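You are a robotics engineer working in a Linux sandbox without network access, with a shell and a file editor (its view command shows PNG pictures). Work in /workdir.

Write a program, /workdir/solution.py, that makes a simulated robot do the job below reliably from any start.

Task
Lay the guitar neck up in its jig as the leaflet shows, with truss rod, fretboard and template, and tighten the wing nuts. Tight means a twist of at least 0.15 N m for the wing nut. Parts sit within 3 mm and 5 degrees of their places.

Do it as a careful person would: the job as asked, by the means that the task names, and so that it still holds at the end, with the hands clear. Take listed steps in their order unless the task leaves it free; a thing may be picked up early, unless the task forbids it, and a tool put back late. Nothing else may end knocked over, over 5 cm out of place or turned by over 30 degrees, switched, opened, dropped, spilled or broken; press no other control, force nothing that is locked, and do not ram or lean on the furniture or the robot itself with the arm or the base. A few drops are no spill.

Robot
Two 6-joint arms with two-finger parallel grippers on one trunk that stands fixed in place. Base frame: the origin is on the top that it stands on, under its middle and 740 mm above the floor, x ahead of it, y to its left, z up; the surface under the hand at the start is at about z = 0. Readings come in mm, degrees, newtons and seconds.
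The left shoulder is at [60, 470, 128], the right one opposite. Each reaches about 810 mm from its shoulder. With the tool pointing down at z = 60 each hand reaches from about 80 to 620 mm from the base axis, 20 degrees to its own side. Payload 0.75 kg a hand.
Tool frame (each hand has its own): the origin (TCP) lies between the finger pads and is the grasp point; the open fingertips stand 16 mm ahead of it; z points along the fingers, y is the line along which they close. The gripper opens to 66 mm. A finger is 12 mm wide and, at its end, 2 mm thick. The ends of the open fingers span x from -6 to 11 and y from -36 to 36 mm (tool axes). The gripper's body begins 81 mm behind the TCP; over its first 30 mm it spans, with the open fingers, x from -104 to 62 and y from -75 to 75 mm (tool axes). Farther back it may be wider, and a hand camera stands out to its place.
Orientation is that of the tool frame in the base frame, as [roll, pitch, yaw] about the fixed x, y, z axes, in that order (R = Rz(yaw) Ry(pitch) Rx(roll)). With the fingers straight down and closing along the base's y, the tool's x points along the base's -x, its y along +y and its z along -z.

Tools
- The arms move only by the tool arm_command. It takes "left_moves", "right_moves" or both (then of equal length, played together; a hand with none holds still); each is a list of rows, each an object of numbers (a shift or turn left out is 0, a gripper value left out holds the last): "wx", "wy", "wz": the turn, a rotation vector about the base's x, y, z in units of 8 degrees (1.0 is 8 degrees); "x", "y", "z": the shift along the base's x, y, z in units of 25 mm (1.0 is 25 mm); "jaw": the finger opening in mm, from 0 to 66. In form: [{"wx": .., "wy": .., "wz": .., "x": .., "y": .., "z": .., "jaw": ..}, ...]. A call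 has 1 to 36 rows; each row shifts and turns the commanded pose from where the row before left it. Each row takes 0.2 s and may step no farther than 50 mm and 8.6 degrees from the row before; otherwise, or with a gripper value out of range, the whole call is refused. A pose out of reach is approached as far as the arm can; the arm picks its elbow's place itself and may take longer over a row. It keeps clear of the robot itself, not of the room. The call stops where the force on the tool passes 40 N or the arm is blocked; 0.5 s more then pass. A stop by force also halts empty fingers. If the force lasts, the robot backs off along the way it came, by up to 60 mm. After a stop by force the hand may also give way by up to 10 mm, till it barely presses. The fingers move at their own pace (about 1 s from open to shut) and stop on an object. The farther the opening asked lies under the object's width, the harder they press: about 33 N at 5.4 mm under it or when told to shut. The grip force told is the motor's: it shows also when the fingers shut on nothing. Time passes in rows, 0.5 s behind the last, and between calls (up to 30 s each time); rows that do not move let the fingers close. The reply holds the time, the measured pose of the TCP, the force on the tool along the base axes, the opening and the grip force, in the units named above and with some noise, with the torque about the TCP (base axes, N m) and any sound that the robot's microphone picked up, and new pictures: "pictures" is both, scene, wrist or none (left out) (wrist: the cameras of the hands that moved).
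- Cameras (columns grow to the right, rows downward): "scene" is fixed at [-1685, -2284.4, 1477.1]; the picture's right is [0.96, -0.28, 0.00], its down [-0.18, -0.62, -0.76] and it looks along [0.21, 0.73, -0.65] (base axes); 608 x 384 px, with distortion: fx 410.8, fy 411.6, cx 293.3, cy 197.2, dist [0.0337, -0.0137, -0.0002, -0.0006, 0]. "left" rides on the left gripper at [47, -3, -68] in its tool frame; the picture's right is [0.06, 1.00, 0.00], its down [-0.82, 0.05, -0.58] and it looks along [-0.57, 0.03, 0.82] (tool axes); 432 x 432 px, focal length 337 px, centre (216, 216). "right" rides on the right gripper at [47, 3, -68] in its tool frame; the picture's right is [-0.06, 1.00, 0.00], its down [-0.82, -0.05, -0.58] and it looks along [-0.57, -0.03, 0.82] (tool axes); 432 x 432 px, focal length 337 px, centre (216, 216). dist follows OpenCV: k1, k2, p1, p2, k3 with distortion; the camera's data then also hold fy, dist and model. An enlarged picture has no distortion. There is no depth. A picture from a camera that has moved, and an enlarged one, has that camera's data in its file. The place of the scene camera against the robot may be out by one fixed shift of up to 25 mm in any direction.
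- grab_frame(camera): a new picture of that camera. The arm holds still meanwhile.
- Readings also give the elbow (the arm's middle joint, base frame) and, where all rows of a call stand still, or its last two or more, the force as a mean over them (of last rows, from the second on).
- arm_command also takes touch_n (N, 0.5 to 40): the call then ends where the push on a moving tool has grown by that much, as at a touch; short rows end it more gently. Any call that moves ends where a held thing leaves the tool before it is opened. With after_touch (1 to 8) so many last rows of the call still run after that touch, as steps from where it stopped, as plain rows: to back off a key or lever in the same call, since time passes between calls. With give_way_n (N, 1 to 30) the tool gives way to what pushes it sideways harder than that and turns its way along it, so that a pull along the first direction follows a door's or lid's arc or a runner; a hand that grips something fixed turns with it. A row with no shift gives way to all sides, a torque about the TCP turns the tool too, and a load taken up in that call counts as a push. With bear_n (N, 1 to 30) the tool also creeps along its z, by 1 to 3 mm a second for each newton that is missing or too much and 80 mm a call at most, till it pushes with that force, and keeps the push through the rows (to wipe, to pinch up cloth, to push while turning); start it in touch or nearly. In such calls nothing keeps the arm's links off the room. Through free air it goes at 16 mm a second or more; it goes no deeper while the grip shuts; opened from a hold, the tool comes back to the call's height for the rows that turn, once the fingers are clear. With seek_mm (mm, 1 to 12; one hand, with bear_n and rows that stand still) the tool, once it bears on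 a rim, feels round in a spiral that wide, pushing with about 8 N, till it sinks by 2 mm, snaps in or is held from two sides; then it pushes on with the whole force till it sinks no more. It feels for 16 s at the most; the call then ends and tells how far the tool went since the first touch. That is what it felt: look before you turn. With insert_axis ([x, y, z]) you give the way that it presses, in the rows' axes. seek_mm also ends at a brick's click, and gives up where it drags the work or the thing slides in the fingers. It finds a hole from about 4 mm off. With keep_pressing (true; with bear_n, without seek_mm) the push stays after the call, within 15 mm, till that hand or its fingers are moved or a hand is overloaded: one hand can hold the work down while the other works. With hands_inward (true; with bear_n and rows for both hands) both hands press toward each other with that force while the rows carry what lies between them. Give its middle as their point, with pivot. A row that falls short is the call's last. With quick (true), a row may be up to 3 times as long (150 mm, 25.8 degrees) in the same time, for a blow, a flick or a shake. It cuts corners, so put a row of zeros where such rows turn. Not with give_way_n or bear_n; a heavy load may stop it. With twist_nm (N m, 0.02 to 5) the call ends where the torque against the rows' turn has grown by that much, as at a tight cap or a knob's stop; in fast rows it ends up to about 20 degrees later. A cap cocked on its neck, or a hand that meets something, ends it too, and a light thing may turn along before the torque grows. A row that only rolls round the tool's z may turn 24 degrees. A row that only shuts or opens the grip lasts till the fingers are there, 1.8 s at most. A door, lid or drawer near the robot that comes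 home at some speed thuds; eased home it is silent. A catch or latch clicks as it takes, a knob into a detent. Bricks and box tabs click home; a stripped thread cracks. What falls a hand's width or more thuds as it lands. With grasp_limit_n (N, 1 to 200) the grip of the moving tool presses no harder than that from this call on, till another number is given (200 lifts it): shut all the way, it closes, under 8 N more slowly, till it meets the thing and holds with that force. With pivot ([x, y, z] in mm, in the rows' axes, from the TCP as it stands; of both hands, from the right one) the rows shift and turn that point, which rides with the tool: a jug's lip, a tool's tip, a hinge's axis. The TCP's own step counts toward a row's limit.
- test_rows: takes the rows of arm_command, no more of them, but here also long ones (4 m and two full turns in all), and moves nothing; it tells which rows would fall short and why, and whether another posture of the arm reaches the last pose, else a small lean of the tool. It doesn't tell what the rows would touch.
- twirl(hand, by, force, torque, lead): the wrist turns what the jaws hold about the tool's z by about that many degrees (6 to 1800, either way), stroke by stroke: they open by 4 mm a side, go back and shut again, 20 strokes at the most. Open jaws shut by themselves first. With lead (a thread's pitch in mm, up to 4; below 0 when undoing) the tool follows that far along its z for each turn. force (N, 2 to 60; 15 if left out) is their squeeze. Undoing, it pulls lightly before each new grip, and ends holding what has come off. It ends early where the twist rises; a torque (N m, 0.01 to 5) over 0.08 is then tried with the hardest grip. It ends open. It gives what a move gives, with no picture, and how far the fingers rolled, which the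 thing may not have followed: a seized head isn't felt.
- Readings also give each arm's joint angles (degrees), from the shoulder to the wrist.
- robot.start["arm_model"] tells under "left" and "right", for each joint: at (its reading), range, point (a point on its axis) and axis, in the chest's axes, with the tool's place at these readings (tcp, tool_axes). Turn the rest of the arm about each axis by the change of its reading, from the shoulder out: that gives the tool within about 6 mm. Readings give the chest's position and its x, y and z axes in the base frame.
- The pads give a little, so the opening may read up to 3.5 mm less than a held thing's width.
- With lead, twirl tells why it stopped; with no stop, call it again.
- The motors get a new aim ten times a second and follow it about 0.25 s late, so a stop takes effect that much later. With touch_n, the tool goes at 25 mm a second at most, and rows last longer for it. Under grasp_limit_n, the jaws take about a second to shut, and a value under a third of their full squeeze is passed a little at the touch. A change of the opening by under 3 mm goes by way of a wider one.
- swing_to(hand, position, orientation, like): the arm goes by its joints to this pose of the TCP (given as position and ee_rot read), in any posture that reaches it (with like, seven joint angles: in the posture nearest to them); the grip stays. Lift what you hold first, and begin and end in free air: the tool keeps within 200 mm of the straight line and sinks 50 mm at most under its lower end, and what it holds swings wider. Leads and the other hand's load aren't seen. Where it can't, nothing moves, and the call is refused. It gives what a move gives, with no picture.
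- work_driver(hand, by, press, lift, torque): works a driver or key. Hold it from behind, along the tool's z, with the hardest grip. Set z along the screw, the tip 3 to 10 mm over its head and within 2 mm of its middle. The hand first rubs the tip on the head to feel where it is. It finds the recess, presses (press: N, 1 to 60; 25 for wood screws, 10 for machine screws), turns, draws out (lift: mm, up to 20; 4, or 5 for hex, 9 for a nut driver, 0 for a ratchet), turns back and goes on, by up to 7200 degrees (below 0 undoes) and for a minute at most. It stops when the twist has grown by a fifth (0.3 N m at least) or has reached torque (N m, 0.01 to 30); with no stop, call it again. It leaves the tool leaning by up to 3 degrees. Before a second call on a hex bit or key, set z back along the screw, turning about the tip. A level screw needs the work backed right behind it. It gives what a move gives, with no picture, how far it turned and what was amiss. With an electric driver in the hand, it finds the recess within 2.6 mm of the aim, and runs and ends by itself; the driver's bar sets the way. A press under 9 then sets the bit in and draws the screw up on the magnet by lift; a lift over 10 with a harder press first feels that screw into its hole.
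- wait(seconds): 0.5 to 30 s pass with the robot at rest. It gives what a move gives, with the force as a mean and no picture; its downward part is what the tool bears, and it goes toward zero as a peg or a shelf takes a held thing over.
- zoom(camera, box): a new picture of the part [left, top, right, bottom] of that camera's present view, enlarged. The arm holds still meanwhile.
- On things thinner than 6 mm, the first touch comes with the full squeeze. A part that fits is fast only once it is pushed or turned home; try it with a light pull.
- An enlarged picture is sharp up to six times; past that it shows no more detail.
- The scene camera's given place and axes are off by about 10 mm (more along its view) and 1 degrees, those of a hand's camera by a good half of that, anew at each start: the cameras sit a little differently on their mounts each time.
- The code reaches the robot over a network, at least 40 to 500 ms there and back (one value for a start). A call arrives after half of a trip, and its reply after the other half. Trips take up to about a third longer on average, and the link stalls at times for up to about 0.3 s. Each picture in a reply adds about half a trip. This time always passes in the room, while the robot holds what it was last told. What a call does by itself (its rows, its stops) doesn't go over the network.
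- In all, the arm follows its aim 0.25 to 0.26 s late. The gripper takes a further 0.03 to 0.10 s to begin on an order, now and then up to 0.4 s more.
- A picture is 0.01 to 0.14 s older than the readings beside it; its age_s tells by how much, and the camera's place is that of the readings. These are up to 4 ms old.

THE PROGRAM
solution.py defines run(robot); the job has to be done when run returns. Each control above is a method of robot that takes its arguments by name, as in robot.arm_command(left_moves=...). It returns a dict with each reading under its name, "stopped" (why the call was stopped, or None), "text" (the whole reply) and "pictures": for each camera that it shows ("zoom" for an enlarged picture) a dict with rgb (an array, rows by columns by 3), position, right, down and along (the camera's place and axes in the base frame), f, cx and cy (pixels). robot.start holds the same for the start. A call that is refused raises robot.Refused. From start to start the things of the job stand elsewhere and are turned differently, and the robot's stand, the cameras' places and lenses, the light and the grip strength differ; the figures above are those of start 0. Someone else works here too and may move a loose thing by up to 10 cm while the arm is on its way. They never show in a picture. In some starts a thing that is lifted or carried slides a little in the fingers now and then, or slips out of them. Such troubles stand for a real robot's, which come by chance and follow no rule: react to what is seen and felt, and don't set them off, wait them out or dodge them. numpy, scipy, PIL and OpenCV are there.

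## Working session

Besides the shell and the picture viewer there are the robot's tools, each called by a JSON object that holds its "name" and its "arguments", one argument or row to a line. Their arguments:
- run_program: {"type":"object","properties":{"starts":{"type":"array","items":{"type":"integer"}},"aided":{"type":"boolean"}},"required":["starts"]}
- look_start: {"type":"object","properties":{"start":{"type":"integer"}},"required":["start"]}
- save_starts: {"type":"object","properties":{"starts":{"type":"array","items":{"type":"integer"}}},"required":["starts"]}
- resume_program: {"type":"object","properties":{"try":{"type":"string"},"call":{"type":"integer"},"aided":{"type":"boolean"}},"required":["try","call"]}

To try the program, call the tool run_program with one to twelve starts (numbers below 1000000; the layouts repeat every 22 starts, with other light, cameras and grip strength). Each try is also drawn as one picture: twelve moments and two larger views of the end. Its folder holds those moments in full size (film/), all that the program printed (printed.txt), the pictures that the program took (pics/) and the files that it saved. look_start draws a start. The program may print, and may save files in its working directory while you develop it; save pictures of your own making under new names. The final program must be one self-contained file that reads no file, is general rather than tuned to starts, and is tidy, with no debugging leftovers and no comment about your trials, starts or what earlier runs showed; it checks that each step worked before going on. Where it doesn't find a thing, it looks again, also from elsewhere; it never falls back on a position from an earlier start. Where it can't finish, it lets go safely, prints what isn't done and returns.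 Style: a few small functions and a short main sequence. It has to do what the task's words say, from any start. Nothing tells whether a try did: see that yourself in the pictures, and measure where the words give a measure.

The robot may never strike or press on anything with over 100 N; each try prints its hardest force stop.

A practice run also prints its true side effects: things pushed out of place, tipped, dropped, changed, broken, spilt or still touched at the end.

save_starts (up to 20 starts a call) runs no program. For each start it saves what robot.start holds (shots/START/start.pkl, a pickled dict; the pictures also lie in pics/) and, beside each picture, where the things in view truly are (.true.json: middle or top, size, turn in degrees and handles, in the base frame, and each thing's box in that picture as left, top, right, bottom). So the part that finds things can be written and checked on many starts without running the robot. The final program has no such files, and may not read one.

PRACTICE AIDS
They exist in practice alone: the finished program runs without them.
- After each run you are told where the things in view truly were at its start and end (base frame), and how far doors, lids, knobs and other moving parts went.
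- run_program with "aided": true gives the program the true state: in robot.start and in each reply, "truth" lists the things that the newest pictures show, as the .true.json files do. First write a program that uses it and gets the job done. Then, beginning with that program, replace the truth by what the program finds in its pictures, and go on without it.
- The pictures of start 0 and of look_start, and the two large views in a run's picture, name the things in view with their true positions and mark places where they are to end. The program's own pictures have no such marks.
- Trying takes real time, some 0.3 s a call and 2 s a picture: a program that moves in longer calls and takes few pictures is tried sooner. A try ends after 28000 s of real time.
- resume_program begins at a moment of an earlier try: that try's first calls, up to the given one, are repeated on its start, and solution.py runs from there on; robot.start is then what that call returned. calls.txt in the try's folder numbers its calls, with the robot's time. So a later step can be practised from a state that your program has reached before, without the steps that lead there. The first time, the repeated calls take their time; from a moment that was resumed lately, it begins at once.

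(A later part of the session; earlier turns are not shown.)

```bash
cd /workdir && cat src/c_vision* src/d_world*
```

```text
# ---------------------------------------------------------------- matching shapes to pictures

def log_colours(rgb):
    logs = np.log(np.float32(rgb) + 4)
    return np.dstack([logs[..., 0] - logs[..., 1], logs[..., 2] - logs[..., 1], logs.mean(-1)])


def bench_colour(images):
    """The commonest near-grey colour."""
    pixels = np.vstack([log_colours(cv2.blur(rgb, (3, 3))).reshape(-1, 3) for rgb in images])
    pixels = pixels[(pixels[:, 2] > 4.3) & (pixels[:, 2] < 5.45)]
    counts = cv2.GaussianBlur(np.histogram2d(*pixels[:, :2].T, bins=60, range=[[-.3, .3]] * 2)[0], (0, 0), 2)[:38]
    peak = np.array(np.unravel_index(counts.argmax(), counts.shape)) / 100 - .295
    return np.float32(np.median(pixels[abs(pixels[:, :2] - peak).max(1) < .05], 0))


def misfit(seen, colours, shadow=0):
    """Squared distance of pixels from these colours; where the picture is burnt out the hue counts less."""
    off = seen[..., :3] - COLOUR_MEAN[colours]
    slack = COLOUR_SPREAD[colours] + seen[..., 3:] * np.float32([.1, .03, .05])
    if shadow:
        slack[..., 2] += shadow * (off[..., 2] < 0)
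    return ((off / slack) ** 2).sum(-1)


class Picture:
    """A hand camera's picture, with the state of the arm that took it."""

    def __init__(self, data, hand, joints, opening, bench):
        self.hand, self.joints, self.fingers = hand, joints, finger_shape(opening)
        self.f, self.centre, self.size = data['f'], np.array([data['cx'], data['cy']]), len(data['rgb'])
        rgb = cv2.GaussianBlur(np.float32(data['rgb']), (0, 0), .6)
        self.colours = np.dstack([log_colours(rgb) - bench, np.clip(rgb.max(-1) / 10 - 24.2, 0, 1)])
        grey = (abs(self.colours[..., :2]).max(-1) < .04) & (abs(self.colours[..., 2]) < .5)
        if grey.mean() > .05:
            self.colours[..., 2] -= .7 * np.median(self.colours[grey, 2])
        self.maps = {}

    def project(self, points):
        return points[..., :2] / np.maximum(points[..., 2:], 1) * self.f + self.centre

    def slopes(self, points, origin):
        """Pixels by which points move, per twist about origin."""
        shift = np.dstack([np.tile(np.eye(2), (len(points), 1, 1)), -points[:, :2] / points[:, 2:]])
        shift *= self.f / points[:, 2:, None]
        return np.dstack([shift, np.cross((points - origin)[:, None], shift)])

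    def classes(self):
        """Per pixel, how much it looks like each material. Steel is told by grey detail, black by a dark dot."""
        likely = np.exp(-misfit(self.colours[..., None, :], slice(None)) / 2) / COLOUR_SPREAD.prod(1)
        likely[..., COLOUR['steel']] /= 10
        shares = likely / (likely.sum(-1, keepdims=True) + .05)
        for alike in ([COLOUR['wood'], COLOUR['pine']], [COLOUR['white'], COLOUR['maple']]):
            shares[..., alike] = shares[..., alike].sum(-1, keepdims=True)
        light = np.ascontiguousarray(self.colours[..., 2])
        detail = light - (cv2.medianBlur(np.uint8(np.clip(light * 50 + 150, 0, 255)), 41) / 50 - 3)
        grey = np.exp(-(norm(cv2.blur(self.colours[..., :2], (5, 5)), axis=-1) / .14) ** 4)
        shares[..., COLOUR['steel']] = grey * np.clip(cv2.blur(abs(detail), (3, 3)) / .15 - .3, 0, 1)
        filled = cv2.morphologyEx(light, cv2.MORPH_CLOSE, cv2.getStructuringElement(cv2.MORPH_ELLIPSE, (17, 17)))
        shares[..., COLOUR['black']] = np.clip((filled - light) / .5 - .4, 0, 1)
        robot = cv2.morphologyEx(np.uint8(light < -.8), cv2.MORPH_OPEN, np.ones((19, 19), np.uint8))
        return np.float32((shares - .3) * (cv2.dilate(robot, np.ones((9, 9), np.uint8)) == 0)[..., None])

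    def likeness(self, pixels, colours, blur=0):
        """How much the pixels look like these colours: from -0.3 to 0.7, and 0 where they cannot be seen."""
        if not self.maps:
            self.maps[0] = np.pad(self.classes(), ((1, 1), (1, 1), (0, 0)))
        if blur not in self.maps:
            self.maps = {0: self.maps[0], blur: cv2.blur(self.maps[0], (blur, blur), borderType=cv2.BORDER_REPLICATE)}
        cells = np.clip(pixels + 1, 0, self.size + 1).astype(int)
        return self.maps[blur][cells[..., 1], cells[..., 0], colours]


def solids_at(shape, T, growth=-.3):
    """A shape's solids, grown by that much, as planes in the frame in which it lies at T."""
    return [planes @ inv(T) - [0, 0, 0, growth] for planes in shape.solids]


def hidden(points, solids):
    """Which points, in the camera's frame, lie behind a solid."""
    ends = points * (1 - 4 / norm(points, axis=1, keepdims=True))
    behind = np.zeros(len(points), bool)
    for planes in solids:
        rate = ends @ planes[:, :3].T + 1e-9
        cut = -planes[:, 3] / rate
        behind |= np.where(rate < 0, cut, 0).max(1) < np.where(rate > 0, cut, 1).min(1).clip(None, 1)
    return behind


def visible_edges(picture, shape, T, solids):
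    """The shape's edge points that show when it lies at T in the camera's frame, some 4 px apart."""
    rows = shape.edges
    point, (outward, tangent, depth) = apply(T, rows[:, :3]), (rows[:, k:k + 3] @ T[:3, :3].T for k in (3, 6, 9))
    kind, colour = rows[:, 13], rows[:, 12].astype(int)
    curved = kind == ROUND
    across = np.cross(tangent[curved], point[curved])
    outward[curved] = across / norm(across, axis=1, keepdims=True) * rows[curved, 9:10]
    point[curved] += outward[curved]
    pixel = picture.project(point)
    normal = (picture.project(point + tangent / 10) - pixel)[:, ::-1] * [1, -1]
    normal *= np.sign(((picture.project(point + outward / 10) - pixel) * normal).sum(1))[:, None]
    normal /= norm(normal, axis=1, keepdims=True) + 1e-9
    flank = ((picture.project(point + depth) - pixel) * normal).sum(1)
    shows = (flank < .7) | curved | (kind == CREASE) & (flank > 3.5)
    k = np.flatnonzero(shows & (point[:, 2] > 20) & (abs(pixel - picture.size / 2) < picture.size / 2 - 4).all(1))
    cell = np.c_[pixel[k] // 4, (np.arctan2(*normal[k].T) * 2 / np.pi + .3) % 4 // 1] @ [1, 500, 250000]
    k = k[np.unique(cell, return_index=True)[1]]
    k = k[~hidden(point[k], solids + solids_at(shape, T))]
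    darker = (kind == CREASE) & (flank > 1) | (kind == HOLE)
    return pixel[k], normal[k], picture.slopes(point[k], T[:3, 3]), colour[k], darker[k]


def find_edges(picture, pixel, normal, colour, darker, reach):
    """Along each normal: how well each step of colour suits the edge, and how far out it lies."""
    steps = np.arange(-reach - 3, reach + 3.01, .5)
    grid = pixel[:, None] + normal[:, None] * steps[:, None] - .5
    along = (normal[:, ::-1] * [1, -1])[:, None]
    seen = sum(cv2.remap(picture.colours, *np.float32(grid + along * k).transpose(2, 0, 1), cv2.INTER_LINEAR,
                         borderMode=cv2.BORDER_REPLICATE) for k in (-1, 0, 1)) / 3

    def at(values, shift):
        return values[:, 6 + shift:len(steps) - 6 + shift]

    strange, seen = misfit(seen, colour[:, None], shadow=.2), seen[..., :3]
    rgb = np.exp(seen @ np.float32([[2, -1, -1], [-1, -1, 2], [3, 3, 3]]) / 3)
    slope = norm(at(rgb, 1) - at(rgb, -1), axis=-1)
    before, after = np.roll(slope, 1, 1), np.roll(slope, -1, 1)
    contrast = norm((at(seen, 3) - at(seen, -3)) * [2, 2, 1], axis=-1)
    leaves = np.where(darker[:, None], at(seen, 4)[..., 2] < at(seen, -4)[..., 2] - .08,
                      np.clip((at(strange, 4) - at(strange, -4) - 1) / 3, np.isin(colour, METALS)[:, None], 1))
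    merit = ((slope >= before) & (slope > after)) * leaves * np.clip(contrast / .3 - .3, 0, 1)
    merit /= 1 + (np.minimum(at(strange, -4), at(strange, -6)) / 12) ** 3
    merit[:, [0, -1]] = 0
    fraction = (before - after) / 4 / np.minimum(before - 2 * slope + after, -1e-6)
    return merit, steps[6:-6] + np.clip(fraction, -.3, .3), at(seen, 0)[..., 2].max(1) < -.95


def rough_fit(picture, shape, T, prior, solids, blur):
    """The twist, drawn from the prior, that best puts the shape's spots on their colours."""
    points = apply(T, shape.spots[:, :3])
    shows = (points[:, 2] > 30) & ~hidden(points, solids + solids_at(shape, T))
    shows &= (abs(picture.project(points) - picture.size / 2) < .6 * picture.size).all(1)
    points, colours, weights = points[shows], shape.spots[shows, 3].astype(int), shape.spots[shows, 4]
    pixel, slopes = picture.project(points), picture.slopes(points, T[:3, 3])
    mean, cov, random = np.zeros(6), prior, np.random.default_rng(0)
    for blur in [b for b in (25, 17, 11, 7) if b <= blur] + [5, 5, 5]:
        tries = random.multivariate_normal(mean, cov, 1500, check_valid='ignore')
        score = picture.likeness(pixel + np.tensordot(tries, slopes, (1, 2)), colours, blur) @ weights
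        best = tries[np.argsort((tries @ inv(prior) * tries).sum(1) / 4 - score)[:50]]
        mean, cov = best.mean(0), np.cov(best.T) * 1.5
    return mean


def fit(picture, shape, T, prior, solids):
    """Fits a shape expected at T. Gives the information on its twist (matrix and vector) and the share of the edges
    that agree, taken in the direction where it is least; None if too little of the shape should show."""
    slopes = visible_edges(picture, shape, T, solids)[2]
    if len(slopes) < 12:
        return None
    doubt = np.sqrt(np.percentile((slopes @ prior * slopes).sum(2).max(1), 80))
    twist, reach = np.zeros(7), np.clip(2.5 * doubt + 2, 4, 44)
    if doubt > 6 and len(shape.spots):
        twist[:6], reach = rough_fit(picture, shape, T, prior, solids, doubt * 1.5), 12
    stiffness = block_diag(inv(prior), 6)       # the seventh unknown is by how many px all edges seem to swell
    for reach in np.geomspace(reach, 3, 2 + int(np.log2(reach / 3))).round():
        pixel, normal, both_ways, colour, darker = visible_edges(picture, shape, moved(T, twist), solids)
        if len(pixel) < 12:
            return None
        merit, offset, covered = find_edges(picture, pixel, normal, colour, darker, reach)
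        slopes, rows = np.c_[np.einsum('ni,nij->nj', normal, both_ways), ~darker], np.arange(len(pixel))
        offset += (slopes[:, :6] @ twist[:6])[:, None]
        for width in np.geomspace(reach / 1.5, reach / 4, 4):
            weight = merit / (1 + ((offset - (slopes @ twist)[:, None]) / width) ** 2) ** 2
            pick = weight.argmax(1)
            matrix, vector = (slopes.T * weight[rows, pick]) @ slopes, slopes.T @ (weight * offset)[rows, pick]
            twist = np.linalg.solve(matrix + stiffness, vector)
    agree = (merit[rows, pick] > .15) & (abs(offset[rows, pick] - slopes @ twist) < 1.5)
    if (agree | ~covered).sum() < 12:
        return None
    floor = 2 * np.einsum('nij,nik->jk', both_ways, both_ways) / len(pixel) + 1e-3 * np.eye(6)
    share = eigvalsh(*(slopes[k, :6].T @ slopes[k, :6] + floor for k in (agree, agree | ~covered)))[0]
    share = min(share, agree.mean() * 2)
    swell = matrix[:6, 6] / (matrix[6, 6] + stiffness[6, 6])
    return matrix[:6, :6] - np.outer(swell, matrix[6, :6]), vector[:6] - swell * vector[6], share


def sweep(picture, shape, T, prior, turns, solids):
    """Tries a small shape in each of these poses against T and at every likely shift across the view. Gives the best
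    share of its edges that lie on steps of brightness, with that shift in pixels and that pose."""
    slopes = picture.slopes(T[None, :3, 3], T[:3, 3])[0]
    doubt = slopes @ prior @ slopes.T + np.eye(2)
    span = int(min(3.5 * np.sqrt(doubt.diagonal().max()), 14 * picture.f / T[2, 3]))
    shifts = np.dstack(np.meshgrid(*[np.arange(-span, span + 1)] * 2))
    light = np.ascontiguousarray(picture.colours[..., 2])
    steps = abs(np.dstack([cv2.Sobel(light, -1, 1, 0), cv2.Sobel(light, -1, 0, 1)]) @ np.float32(circle(0, 0, 1)[:8]).T)
    steps = cv2.blur(np.clip((steps - 2 * np.roll(steps, 4, -1)) / .3 - .3, 0, 1), (3, 3))
    steps, best = np.pad(steps.transpose(2, 0, 1), ((0, 0), (span, span), (span, span))), (0, None, None)
    for turn in turns:
        pixel, normal = visible_edges(picture, shape, T @ turn, solids)[:2]
        directions = np.int32(np.round(np.arctan2(normal[:, 1], normal[:, 0]) * 8 / np.pi)) % 8
        score = -(shifts @ inv(doubt) * shifts).sum(2) / 250
        for (u, v), direction in zip(np.int32(pixel), directions):
            score += steps[direction, v:v + len(score), u:u + len(score)] / max(len(pixel), 30)
        if score.max() > best[0]:
            best = score.max(), shifts.reshape(-1, 2)[score.argmax()], turn
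    return best


def mosaic(views, grid, layers):
    """For each (height, colour), a map of how well it suits the sharpest picture that far over the grid's points."""
    maps, best = {layer: np.zeros(grid.shape[:2], np.float32) for layer in layers}, np.zeros(grid.shape[:2])
    for picture, camera in views:
        for k, (z, colour) in enumerate(layers):
            points = apply(inv(camera), grid + [0, 0, z])
            pixels = picture.project(points)
            if k == 0:
                sharpness = picture.f * (camera[2, 3] - z) / norm(points, axis=-1) ** 3
                better = (sharpness > best) & (points[..., 2] > 30) & (picture.likeness(pixels, 0) != 0)
                best[better] = sharpness[better]
            maps[z, colour][better] = picture.likeness(pixels[better], int(colour), 3)
    return maps


def search(views, shape, rest, floor, area):
    """Where in the area (low x, low y, high x, high y) a shape may lie in that way on a floor, which is a height or
    a function that gives it: a list of (score, pose), best first. A full match scores about 1."""
    spots, weights = apply(rest, shape.spots[:, :3]), shape.spots[:, 4]
    weights = weights / (np.where(weights > 0, .7, -.3) @ weights)
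    radius = norm(spots[:, :2], axis=1).max()
    cell = np.clip(radius / 30, 1.5, 3.5)
    margin = int(radius / cell) + 2
    xs, ys = (np.arange(area[k] - margin * cell, area[k + 2] + margin * cell, cell) for k in (0, 1))
    grid = np.dstack(np.meshgrid(xs, ys, [0], indexing='ij'))
    grid[..., 2] = floor(grid[..., :2]) if callable(floor) else floor
    layers = list(zip(spots[:, 2].round(), shape.spots[:, 3]))
    maps = mosaic(views, grid, sorted(set(layers)))
    rows, columns = len(xs) - 2 * margin, len(ys) - 2 * margin
    best, best_yaw = np.full((rows, columns), -1.), np.zeros((rows, columns))
    for yaw in np.arange(0, 360, min(12, 130 * cell / radius)):
        score = np.zeros((rows, columns), np.float32)
        cells = np.int32(np.round(spots[:, :2] @ rot('z', yaw)[:2, :2].T / cell)) + margin
        for (i, j), layer, weight in zip(cells, layers, weights):
            cv2.scaleAdd(maps[layer][i:i + rows, j:j + columns], weight, score, score)
        best_yaw[score > best] = yaw
        best = np.maximum(best, score)
    found, apart = [], int(22 / cell)
    while len(found) < 10 and best.max() > 0:
        i, j = np.unravel_index(best.argmax(), best.shape)
        found.append((best[i, j], flat(*grid[i + margin, j + margin], best_yaw[i, j]) @ rest))
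        best[max(i - apart, 0):i + apart, max(j - apart, 0):j + apart] = 0
    return found


# ---------------------------------------------------------------- where things are

OFFSET_SPREAD = np.array([.6, 1.5, 2.5, 1.5, 2, 3])      # degrees between the joints and their readings
PLAY_SPREAD = np.array([.06, .1, .15, .15, .2, .15])     # the part of that which changes with posture and load
GOOD, FAIR = .35, .28                                    # shares of edges that make a match: of a part, of a nut


def given_mount(hand):
    return pose([47, -2.8 * SIDE[hand], -68], rot('xyz', [-35.07, 0, 90 - 3.41 * SIDE[hand]]))


class World:
    """A tree of frames (bench, hands, cameras, parts) with one covariance over all their errors."""

    def __init__(self, chains, joints):
        self.chains, self.joints = chains, joints
        self.value, self.parent, self.slot, self.cov = {}, {}, {}, np.zeros((0, 0))
        self.homes, self.misses = {}, []       # the places each part was taken from; the tool's poses at failed grips
        for hand in SIDE:
            self.put((hand, 'offset'), np.zeros(6), OFFSET_SPREAD)
            self.put((hand, 'play'), np.zeros(6), PLAY_SPREAD)
            self.put((hand, 'camera'), given_mount(hand), spread(5, .6), hand)

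    def put(self, name, value, deviations, parent=None):
        """Enters a thing, or forgets what was known of it."""
        if name not in self.slot:
            self.slot[name] = slice(len(self.cov), len(self.cov) + 6)
            self.cov = np.pad(self.cov, (0, 6))
        self.value[name], self.parent[name] = value, parent
        self.cov[self.slot[name]] = self.cov[:, self.slot[name]] = 0
        self.loosen(name, deviations)

    def loosen(self, name, deviations, axes=np.eye(3)):
        axes = block_diag(axes, axes)
        self.cov[self.slot[name], self.slot[name]] += axes * np.square(deviations) @ axes.T

    def forget(self, name):
        self.value.pop(name, None)

    def snapshot(self):
        return copy.deepcopy((self.value, self.parent, self.slot, self.cov, self.joints))

    def restore(self, snapshot):
        self.value, self.parent, self.slot, self.cov, self.joints = copy.deepcopy(snapshot)

    def parts(self):
        return [name for name in self.value if isinstance(name, str)]

    def offsets(self, hand):
        return self.value[hand, 'offset'] + self.value[hand, 'play']

    def follow(self, hand, joints):
        """Takes new joint readings; the farther the arm went, the less of its play is still known."""
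        keep, slot = np.exp(-norm(joints - self.joints[hand]) / 40 - .01), self.slot[hand, 'play']
        self.joints[hand] = joints
        self.value[hand, 'play'] *= keep
        self.cov[slot] *= keep
        self.cov[:, slot] *= keep
        self.loosen((hand, 'play'), PLAY_SPREAD * np.sqrt(1 - keep ** 2))

    def frame(self, name):
        """A thing's pose in the base frame, and its twist per error of the state."""
        slopes = np.zeros((6, len(self.cov)))
        if name is None:
            return np.eye(4), slopes
        if name in SIDE:
            T, J = self.chains[name].forward(self.joints[name] + self.offsets(name))
            slopes[:, self.slot[name, 'offset']] = slopes[:, self.slot[name, 'play']] = J
            return T, slopes
        base, slopes = self.frame(self.parent[name])
        T = base @ self.value[name]
        slopes = lever(base, T) @ slopes
        slopes[:, self.slot[name]] += block_diag(base[:3, :3], base[:3, :3])
        return T, slopes

    def relative(self, name, to):
        (T, slopes), (base, base_slopes) = self.frame(name), self.frame(to)
        return inv(base) @ T, block_diag(base[:3, :3], base[:3, :3]).T @ (slopes - lever(base, T) @ base_slopes)

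    def __getitem__(self, name):
        return self.frame(name)[0]

    def attach(self, name, parent):
        """From now on the thing moves with that parent."""
        self.value[name], slopes = self.relative(name, parent)
        self.parent[name], change = parent, np.eye(len(self.cov))
        change[self.slot[name]] = slopes
        self.cov = change @ self.cov @ change.T

    def learn(self, slopes, matrix, vector):
        gain = self.cov @ slopes.T @ inv(matrix @ slopes @ self.cov @ slopes.T + np.eye(len(matrix)))
        step = gain @ vector
        self.cov -= gain @ matrix @ slopes @ self.cov
        self.cov = (self.cov + self.cov.T) / 2
        for name, value in self.value.items():
            self.value[name] = moved(value, step[self.slot[name]]) if value.ndim == 2 else value + step[self.slot[name]]

    def assume(self, name, to, T, deviations):
        """Takes it as known that a thing lies at T against another."""
        now, slopes = self.relative(name, to)
        self.learn(slopes, np.diag(deviations ** -2.), twist_to(T, now) / deviations ** 2)

    def edges(self, but):
        """The edge points of all parts but one and what it carries."""
        return np.vstack([apply(self[part], SHAPES[kind_of(part)].edges[:, :3])
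                          for part in self.parts() if but not in (part, self.parent[part])])

    def top(self, points):
        """The height of the bench, or of the parts on it, at these x and y."""
        top = np.zeros(points.shape[:-1])
        for planes in (planes for part in self.parts() for planes in solids_at(SHAPES[kind_of(part)], self[part], 0)):
            up = planes[:, 2] + 1e-9
            cut = -(points @ planes[:, :2].T + planes[:, 3]) / up
            low, high = cut[..., up < 0].max(-1), cut[..., up > 0].min(-1)
            top = np.maximum(top, high * (high > low))
        return top

    def solids(self, picture, part):
        """The other things that can hide a part's edges, as planes in the camera's frame."""
        view = inv(self[picture.hand, 'camera'])
        things = {name: SHAPES[kind_of(name)] for name in self.parts() if name != part} | {picture.hand: picture.fingers}
        growth = {name: 2.5 for name in self.parts() if self.parent[name] == part} | {self.parent[part]: -.8}
        return [planes for name, shape in things.items() for planes in solids_at(shape, view @ self[name], growth.get(name, .8))]

    def match(self, picture, name, shape, solids):
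        """Learns from a shape in a picture. Gives the share of its edges found, or None if too few should show."""
        T, slopes = self.relative(name, (picture.hand, 'camera'))
        noise = np.diag(spread(.12, .04) ** 2)
        result = fit(picture, shape, T, slopes @ self.cov @ slopes.T + noise, solids)
        if result is None:
            return None
        matrix, vector, share = result
        if share > GOOD:
            damping = inv(np.eye(6) + matrix @ noise)
            self.learn(slopes, damping @ matrix, damping @ vector)
        return share

    def see(self, picture, parts=None):
        """Learns from the parts in a picture but for the nuts, the large and well-known ones first."""
        self.follow(picture.hand, picture.joints)
        parts = parts or [part for part in self.parts() if kind_of(part) != 'nut']
        parts = sorted(parts, key=lambda part: list(SHAPES).index(kind_of(part)))
        return {part: self.match(picture, part, SHAPES[kind_of(part)], self.solids(picture, part)) for part in parts}

    def see_again(self, pictures, part):
        """Learns from a part in earlier pictures. Gives the shares of its edges found where it should show."""
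        joints = dict(self.joints)
        shares = [self.see(picture, [part])[part] for picture in pictures]
        for hand in SIDE:
            self.follow(hand, joints[hand])
        return [share for share in shares if share is not None] or [0]

    def see_nut(self, picture, nut, doubt, least=FAIR):
        """Learns where a nut is, how it is turned and, if it is loose, in what way it lies. Tells whether it shows."""
        def turns(way):
            yaws = range(-24, 25, 3) if held else range(-180, 180, 4) if tilt_of(way) else range(-88, 90, 4)
            return [inv(rest) @ flat(0, 0, 0, yaw) @ way for yaw in yaws]

        self.see(picture)
        before, held, solids = self.snapshot(), self.parent[nut] in SIDE, self.solids(picture, nut)
        rest = np.eye(4) if self.parent[nut] else rest_of(nut, self[nut])
        self.loosen(nut, doubt)
        T, slopes = self.relative(nut, (picture.hand, 'camera'))
        prior = slopes @ self.cov @ slopes.T + np.diag(spread(0 if held else 3, 0) ** 2)
        score, shift, turn = sweep(picture, SHAPES['nut'], T, prior, turns(rest), solids)
        if score < least + .15 and not self.parent[nut]:
            other = sweep(picture, SHAPES['nut'], T, prior, sum(map(turns, rests(nut)), []), solids)
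            if other[0] > max(score + .05, FAIR + .1):
                score, shift, turn = other
        if score > least:
            self.learn(picture.slopes(apply(T, [(0, 0, 10)]), T[:3, 3])[0] @ slopes, np.eye(2), shift)
            self.value[nut] = self.value[nut] @ turn
        else:
            self.restore(before)
        return score > least

    def camera_of(self, picture):
        tool = self.chains[picture.hand].forward(picture.joints + self.value[picture.hand, 'offset'])[0]
        return tool @ self.value[picture.hand, 'camera']
```

```bash
cd /workdir && cat src/e_arm* src/f_find*
```

```text
# ---------------------------------------------------------------- moving an arm

REACH = 600                                           # shoulder to wrist, with the elbow still a little bent
CLEAR = 150                                           # at this height a hand and its load clear all on the bench
RUN_UP = np.array([1.2, 2.2, 1.8, 1.5, -1.5, 2])      # degrees of travel that take up the friction of each joint
LAG = np.array([-.28, .25, .05, -.18, .15, -.27])     # usual degrees from aim to reading after such a run-up
BACKLASH = np.array([.55, 1.1, 1.3, .35, -.4, .5])    # how much more a joint trails when it goes the other way
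FINGER_TIP, BODY = 16.5, np.array(list(product((-104, -20, 62), (-75, 0, 75), [-81])))
MAST = np.linspace([0, 0, 0], [0, 0, 400], 21)
SLIDE = spread([8, 1, 6], [1.5, 6, 1.5])              # how far a part may slide in the fingers, in the tool's axes
FREE_VIEW = 22                                        # degrees from the tool's z at which the fingers hide least


def row_between(start, end):
    twist = twist_to(end, start)
    return dict(zip(('x', 'y', 'z', 'wx', 'wy', 'wz'), np.r_[twist[:3] / 25, np.degrees(twist[3:]) / 8].tolist()))


def gripper_corners(opening):
    """The tips and roots of the fingers and the gripper's body, in the tool's frame."""
    tips, roots = (product(xs, (-opening / 2 - thick, opening / 2 + thick), [z])
                   for xs, thick, z in (((-2.5, 6.5), 2, FINGER_TIP), ((-22, 30), 32, -41)))
    return np.array([*tips, *roots, *BODY])


class Arm:
    """An arm with its gripper and camera. It takes true poses; aim holds the joint angles told to the motors."""

    def __init__(self, robot, world, hand):
        self.robot, self.world, self.hand, self.chain = robot, world, hand, world.chains[hand]
        self.shoulder, self.aim, self.lag = self.chain.points[1], self.chain.home, LAG
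        self.bench, self.hold, self.adrift = None, None, True
        self.clockwise = np.sign(self.chain.axes[5] @ self.chain.tool[:3, 2])
        tool = self.read(robot.start)
        self.camera_shift = robot.start['pictures'][hand]['position'] - (tool @ given_mount(hand))[:3, 3]

    @property
    def tool(self):
        return self.world[self.hand]

    @property
    def roll(self):
        """The wrist's turn, clockwise as seen from behind the fingers."""
        return self.world.joints[self.hand][5] * self.clockwise

    @property
    def give(self):
        """By how many mm something holds the tool above its aim."""
        return (self.chain.forward(self.world.joints[self.hand] - self.lag)[0] - self.chain.forward(self.aim)[0])[2, 3]

    @property
    def is_up(self):
        return self.tool[2, 3] > CLEAR - 18

    @property
    def load(self):
        return next((part for part in self.world.parts() if self.world.parent[part] == self.hand), None)

    @property
    def holds(self):
        return max(self.hold.width - 6, self.hold.width / 2) < self.opening < self.hold.width + 5

    def read(self, reply):
        tool = pose(reply[f'{self.hand}_position'], rot('xyz', reply[f'{self.hand}_ee_rot']))
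        self.world.follow(self.hand, self.chain.inverse(tool, np.array(reply[f'{self.hand}_joint angles'])[JOINTS])[0])
        self.opening = reply[f'{self.hand}_width']
        self.stopped = reply.get('stopped') or ('out of reach' if 'out of reach' in reply.get('text', '') else None)
        return tool

    def arrive(self, reply, aim=None):
        """Takes the reply to a move. Tells whether the move got to its aim."""
        self.read(reply)
        self.aim = aim
        if self.stopped or aim is None:
            self.aim, self.adrift = self.world.joints[self.hand] - self.lag, True
        if self.load and not self.holds:
            raise Slipped('slips from the fingers')
        return not self.stopped

    def wrist(self, T):
        return apply(T, [0, 0, -200]) - self.shoulder

    def joints_for(self, T, seed=None):
        """The aim for a pose; at the very end of its reach the tool leans a little."""
        stretch = norm(self.wrist(T))
        axis = np.cross(T[:3, 2], self.wrist(T) / stretch)
        T = moved(T, np.r_[0, 0, 0, axis / (axis @ axis + 1e-6) * max(0, stretch - REACH) / 200])
        return self.chain.inverse(T, seed)[0] - self.world.offsets(self.hand) - self.lag

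    def strain(self, T, opening=66, wound=False):
        """How awkward a pose is; infinite where it is out of reach or meets the arm's base, the mast or the bench.
        A wound wrist is ready for a long clockwise turn."""
        stretch, corners = norm(self.wrist(T)), apply(T, gripper_corners(opening))
        mast = apply(inv(T), MAST)
        room = np.r_[norm(corners[:, :2] - self.shoulder[:2], axis=1) - np.where(corners[:, 2] < 108, 108, 72),
                     norm(corners[:, :2], axis=1).min() - 60, corners[-len(BODY):, 2].min() - 6,
                     norm(mast - np.clip(mast, BODY.min(0) - [0, 0, 30], BODY.max(0)), axis=1).min() - 32]
        if stretch > REACH + 5 or room.min() < 0:
            return np.inf
        roll = (self.chain.guess(T)[5] + 180) % 360 - 180
        winding = abs(roll + 130 * self.clockwise) if wound else max(0, abs(roll) - 110)
        return np.interp(stretch, [520, 590, 605], [0, 2, 8]) + np.maximum(0, 20 - room).sum() / 2.5 + winding / 20

    def reaches(self, T, opening=66):
        q, miss = self.chain.inverse(T)
        return self.strain(T, opening) < np.inf and miss < .1 and abs(q[5]) < 163 and 15 < q[4] < 120

    def overhead(self, T):
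        """The pose lifted clear of the bench, and drawn toward the shoulder if it would be out of reach."""
        T = raised(T, max(0, CLEAR - T[2, 3]))
        wrist = self.wrist(T)
        return flat(*wrist[:2] * min(0, np.sqrt((REACH - 4) ** 2 - wrist[2] ** 2) / norm(wrist[:2]) - 1), 0) @ T

    def rows_to(self, start, end, step, turn):
        """How many rows lie between two aims, at that many mm and degrees a row."""
        twist = twist_to(self.chain.forward(end)[0], self.chain.forward(start)[0])
        return max(norm(twist[:3]) / step, np.degrees(norm(twist[3:])) / turn) + 1e-6

    def send(self, aims, jaw=None, **options):
        """Plays a row for each aim, or more where one would be too long. Tells whether all of them ran."""
        turn = 24 if options.get('quick') else 8.4
        aims = np.vstack([np.linspace(a, b, 2 + int(max(self.rows_to(a, b, 48, turn), abs(b - a)[5] / 24)))[1:]
                          for a, b in zip([self.aim, *aims], aims)])
        for batch in np.array_split(aims, -(-len(aims) // 36)):
            poses = [self.chain.forward(q)[0] for q in [self.aim, *batch]]
            rows = [row_between(*pair) for pair in zip(poses, poses[1:])]
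            if jaw is not None:
                rows[0]['jaw'] = jaw
            if not self.arrive(self.robot.arm_command(**{f'{self.hand}_moves': rows}, **options), batch[-1]):
                return False
        return True

    def glide(self, path, step=45, turn=8, **options):
        """Eases along a path of aims, by at most step mm and turn degrees a row."""
        path = np.vstack([self.aim] + [np.linspace(a, b, 2 + int(abs(b - a).max() / 3))[1:]
                                       for a, b in zip([self.aim, *path], path)])
        length = np.cumsum([0] + [self.rows_to(a, b, step, turn) for a, b in zip(path, path[1:])])
        count = np.arange(1, int(length[-1] + 1.7) + 2)
        marks = np.cumsum(np.minimum(np.minimum(count, count[::-1]), 2.5))
        marks *= length[-1] / marks[-1]
        return self.send(np.transpose([np.interp(marks, length, joint) for joint in path.T]), **options)

    def straight(self, start, end, seed):
        """Aims along the straight line between two poses, with each joint's backlash taken up."""
        twist, aims = twist_to(end, start), [seed]
        for share in np.linspace(0, 1, 2 + int(norm(twist[:3]) / 20)):
            aims.append(self.joints_for(moved(start, twist * share), aims[-1]))
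        against = np.clip(.5 - 2.5 * np.gradient(aims[1:], axis=0) * np.sign(RUN_UP), 0, 1)
        return list(aims[1:] - BACKLASH * against)

    def shift(self, T, **options):
        return self.glide(self.straight(self.tool, T, self.aim), **options)

    def lift(self, height):
        return self.shift(raised(self.tool, height), step=12)

    def sunk(self, depth):
        return self.chain.inverse(raised(self.chain.forward(self.aim)[0], -depth), self.aim)[0]

    def lower(self, depth, step=5):
        """Lowers the aim, wherever the tool is; what stops the tool is pressed the harder."""
        return self.glide([self.sunk(part) for part in np.linspace(0, depth, 2 + int(abs(depth) / 10))[1:]], step=step)

    def seek(self):
        """Bears down and feels round till the held part sinks in as far as it goes."""
        rows = {f'{self.hand}_moves': [{'z': 0}] * 2}
        self.arrive(self.robot.arm_command(**rows, bear_n=6, seek_mm=4, insert_axis=[0, 0, -1]))

    def swing(self, T):
        """Goes quickly to a pose in free air."""
        q = self.joints_for(T)
        aim = self.chain.forward(q)[0]
        angles = Rotation.from_matrix(aim[:3, :3]).as_euler('xyz', degrees=True)
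        try:
            reply = self.robot.swing_to(hand=self.hand, position=aim[:3, 3].tolist(), orientation=angles.tolist(),
                                        like=np.insert(q, 2, 0).tolist())
        except self.robot.Refused:
            return self.glide([q])
        self.adrift = False
        return self.arrive(reply, q)

    def rise(self):
        return self.is_up or self.shift(self.overhead(self.tool))

    def travel(self, T):
        """Up, over and down to a pose."""
        return self.rise() and self.swing(self.overhead(T)) and (T[2, 3] > CLEAR - 1 or self.shift(T))

    def settle(self, T, tolerance, radius=0, tries=4):
        """Comes to a pose by the same run-up again and again, until all within radius of the tool is that near."""
        if self.adrift:
            self.swing(self.tool)
        for attempt in range(tries):
            q = self.joints_for(T, self.aim)
            if not self.send([q - RUN_UP * share for share in (1, 1, .66, .33, 0)]):
                return False
            change = (self.world.joints[self.hand] - q - self.lag) * max(.5, 1 - .3 * attempt)
            self.lag = np.clip(self.lag + change, LAG - 1.5, LAG + 1.5)
            miss = twist_to(T, self.tool)
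            if np.hypot(norm(miss[:2]), miss[5] * radius) < tolerance:
                break
        return True

    def set_jaw(self, opening):
        self.send([self.aim] * 2, jaw=opening)

    def viewpoint(self, point, distance, slant=4, avoid=None):
        """A pose from which the camera sees a point, if it can at that slant, with the tool well away from avoid."""
        yaw = np.degrees(np.arctan2(*(point - self.shoulder)[1::-1]))
        for slant in sorted(range(4, 65, 6), key=lambda angle: abs(angle - slant)):
            turn = rot('yz', [FREE_VIEW - slant, yaw]) @ DOWN[:3, :3]
            sight, nearest = turn @ rot('y', -FREE_VIEW)[:, 2], point - turn @ given_mount(self.hand)[:3, 3]
            T = pose(nearest - sight * max(distance, (nearest[2] - CLEAR) / sight[2]), turn)
            if self.reaches(T) and (avoid is None or norm(T[:2, 3] - avoid[:2]) > 260):
                return T

    def park(self):
        spot = flat(270, 400 * SIDE[self.hand], 220) @ DOWN
        if norm(self.tool[:3, 3] - spot[:3, 3]) > 30:
            self.travel(spot)

    def shoot(self, point=None, radius=0):
        """A picture's data; with a radius, an enlarged picture of what lies that near the point."""
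        if not radius:
            return self.robot.grab_frame(camera=self.hand)['pictures'][self.hand]
        whole = self.robot.start['pictures'][self.hand]
        seen, size = apply(inv(self.world[self.hand, 'camera']), point), len(whole['rgb'])
        half = int(np.clip(radius * whole['f'] / seen[2], size / 12, size / 2))
        centre = np.int32(np.clip(seen[:2] / seen[2] * whole['f'] + size / 2, half, size - half))
        return self.robot.zoom(camera=self.hand, box=np.r_[centre - half, centre + half].tolist())['pictures']['zoom']

    def develop(self, data):
        axes = Rotation.from_matrix(np.transpose([data['right'], data['down'], data['along']])).as_matrix()
        tool = pose(data['position'] - self.camera_shift, axes) @ inv(given_mount(self.hand))
        joints = self.chain.inverse(tool, self.world.joints[self.hand])[0]
        return Picture(data, self.hand, joints, self.opening, self.bench)

    def look(self, point=None, radius=0):
        return self.develop(self.shoot(point, radius))

    def inspect(self, part, doubt, zoom=0, point=None):
        """Looks at a part, or round a point of it, that may have moved by about doubt; if it does not match, allows
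        for much more. Tells whether it shows."""
        world = self.world
        picture = self.look(world[part][:3, 3] if point is None else point, zoom)
        if kind_of(part) == 'nut':
            return world.see_nut(picture, part, doubt)
        world.loosen(part, doubt)
        if (world.see(picture)[part] or 0) > GOOD:
            return True
        before = world.snapshot()
        world.loosen(part, SLIDE if world.parent[part] in SIDE else 4 * doubt)
        if (world.see(picture, [part])[part] or 0) > GOOD:
            return True
        world.restore(before)
        return False
# ---------------------------------------------------------------- finding the parts

BARS, NUTS, PINS = ([f'{kind} {k}' for k in range(count)] for kind, count in (('bar', 2), ('nut', 4), ('pin', 2)))
LOOSE = [['neck'], ['board'], ['rod'], ['template'], ['block'], BARS, NUTS]
LEAST_SCORE = dict(jig=.2, neck=.5, rod=.6, board=.5, template=.28, bar=.55, block=.6, nut=.73)
LIES_AT = dict(rod=REST_TOP, board=REST_TOP, template=REST_TOP)
RADIUS = dict(neck=330, rod=214, board=210, template=65, bar=46, block=45, pin=0, nut=0)
# A large part that has fallen may lie at these heights, and askew by about these angles.
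STACK = (0, 14, 28, 42, 56)
ASKEW = dict(neck=(8, 2, 4), rod=(.5, 5, 4), board=(14, 3, 4), template=(5, 5, 4), bar=(12, 3, 4), block=(.1, .1, 4))
BENCH = (50, -600, 690, 680)
# x, y, z, yaw and pitch of the left hand for pictures that cover its half of the bench
SURVEY = [(290, 145, 250, -29, 18), (428, 276, 224, -6, 19), (479, 584, 343, -90, 16), (269, 477, 305, 108, 29),
          (169, 174, 366, 89, 32)]
SECOND_SURVEY = [(370, 145, 312, -154, 21), (395, 585, 279, -20, 21), (471, 320, 373, 142, 33),
                 (236, 445, 294, 98, 28), (112, 148, 323, -4, 12)]


def survey(arms, views):
    """Pictures of the whole bench."""
    pictures = []
    for arm in arms:
        side, shots = SIDE[arm.hand], []
        if arm.bench is not None:
            clear_the_way(arms, arm)
        for x, y, z, yaw, pitch in views:
            arm.travel(pose([x, y * side, z], rot('yz', [pitch, yaw * side])) @ DOWN)
            shots.append(arm.shoot())
        arm.park()
        if arm.bench is None:
            arm.bench = bench_colour([shot['rgb'] for shot in shots])
        pictures += [arm.develop(shot) for shot in shots]
    return pictures


def covers(world, part, point, margin):
    """Whether a point lies over a part's outline."""
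    corners = SHAPES[kind_of(part)].edges[:, :2]
    inside = apply(inv(world[part]), point)[:2]
    return (inside > corners.min(0) - margin).all() and (inside < corners.max(0) + margin).all()


def is_taken(world, others, T):
    return any(covers(world, other, T[:3, 3], 6) for other in others) or norm(abs(T[:2, 3]) - [60, 470]) < 105


def locate(world, pictures, parts):
    """Searches the pictures for like parts that lie on the bench, and enters them. Gives those still missing.
    Their edges must bear a find out, except for nuts, which are too small for that from afar."""
    kind, missing = kind_of(parts[0]), list(parts)
    views = [(picture, world.camera_of(picture)) for picture in pictures]
    for score, T in search(views, SHAPES[kind], np.eye(4), LIES_AT.get(kind, 0), BENCH):
        if missing and score > LEAST_SCORE[kind] and not is_taken(world, world.parts(), T):
            before, (shift, turn) = world.snapshot(), dict(jig=(20, 3), nut=(6, 15)).get(kind, (6, 4))
            world.put(missing[0], T, spread([shift, shift, .1], [.03, .03, turn]))
            if kind == 'nut' or max(world.see_again(pictures, missing[0])) > .45:
                missing.pop(0)
            else:
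                world.restore(before)
    return missing


def find_all(world, arms):
    wanted = [['jig'], *LOOSE]
    for views in (SURVEY, SECOND_SURVEY):
        pictures = survey(arms, views)
        for picture in pictures[::3]:
            world.match(picture, picture.hand, picture.fingers, [])
        wanted = [missing for parts in wanted if (missing := locate(world, pictures, parts))]
        if not wanted:
            break
    else:
        raise Trouble(f'not found: {", ".join(sum(wanted, []))}')
    for pin, y in zip(PINS, (22, -22)):
        world.put(pin, flat(0, y, BLOCK_THICK / 2), spread(.3, .5), 'block')


def clear_the_way(arms, arm):
    for other in arms:
        if other is not arm:
            other.park()


def go_look(arms, point, distance, slant=4):
    """Brings the nearer hand's camera to a point. Gives that arm, or None."""
    arm = min(arms, key=lambda arm: norm(arm.shoulder - point))
    view = arm.viewpoint(point, distance, slant)
    clear_the_way(arms, arm)
    return arm if view is not None and arm.travel(view) else None


def look_round(world, arms, points):
    """Pictures of three points, each at another slant."""
    pictures = []
    for point, slant in zip(points, (4, 28, 16)):
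        if arm := go_look(arms, point * [1, 1, 0], 360, slant):
            pictures.append(arm.look())
            world.see(pictures[-1])
    return pictures


def guesses(world, pictures, part, spot, area):
    """The likeliest poses of a part that may have fallen anywhere; those near the spot come first."""
    kind, views = kind_of(part), [(picture, world.camera_of(picture)) for picture in pictures]
    ways, floors = rests(part)[:1 + (kind == 'pin')], STACK if RADIUS[kind] else [world.top]
    found = [find for way, floor in product(ways, floors) for find in search(views, SHAPES[kind], way, floor, area)]
    if kind == 'rod':
        found += [(score, T @ flat(24, 0, 0, 180)) for score, T in found]
    found.sort(key=lambda find: min(norm(find[1][:2, 3] - spot), 250) / 500 - find[0] - min(find[1][2, 3], 10) / 60)
    like = [other for other in world.parts() if kind_of(other) == kind]
    return [T for score, T in found if score > .3 and not is_taken(world, like, T)][:20 if kind == 'rod' else 10]


def fit_best(world, pictures, part, poses):
    """Enters a large part where its edges fit best, from these poses to begin with. Tells whether they fit."""
    before, fits = world.snapshot(), []
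    for T in poses:
        world.put(part, T, np.zeros(6))
        world.loosen(part, spread(7, ASKEW[kind_of(part)]), T[:3, :3])
        shares = world.see_again(pictures, part)
        if max(shares) > .45:
            fits.append((np.mean(shares), world.snapshot()))
        world.restore(before)
    if fits:
        world.restore(max(fits, key=lambda fit: fit[0])[1])
    return bool(fits)


def visit(world, arms, part, poses):
    """Goes to see a small part at each of these poses, till it shows. Tells whether it did."""
    for T in poses:
        world.put(part, T, spread([4, 4, .5], [.03, .03, 8]))
        if arm := go_look(arms, T[:3, 3], 200, 22):
            picture = arm.look(apply(T, [0, 0, 10]), 60)
            if world.see_nut(picture, part, spread(0, 0), .4) if part in NUTS else (world.see(picture)[part] or 0) > .5:
                return True
    world.forget(part)
    return False


def find_again(world, arms, part):
    """Looks for a part that is not where it was thought to be: round that place first, then all over the bench."""
    last, radius = world[part], RADIUS[kind_of(part)]
    spot, homes = last[:2, 3], world.homes.get(part, [])
    if part in PINS and visit(world, arms, part, [home for home in homes if norm(home[:2, 3] - spot) < 10][-1:]):
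        return
    world.forget(part)
    for views in (None, SECOND_SURVEY, SURVEY):
        ends = apply(last, [(radius * share, 0, 0) for share in (0, -.7, .7)])
        pictures = survey(arms, views) if views else look_round(world, arms, ends)
        poses = guesses(world, pictures, part, spot, BENCH if views else np.r_[spot - 170, spot + 170])
        if fit_best(world, pictures, part, poses) if radius else visit(world, arms, part, poses):
            return
    raise Trouble(f'{part} is lost')
```

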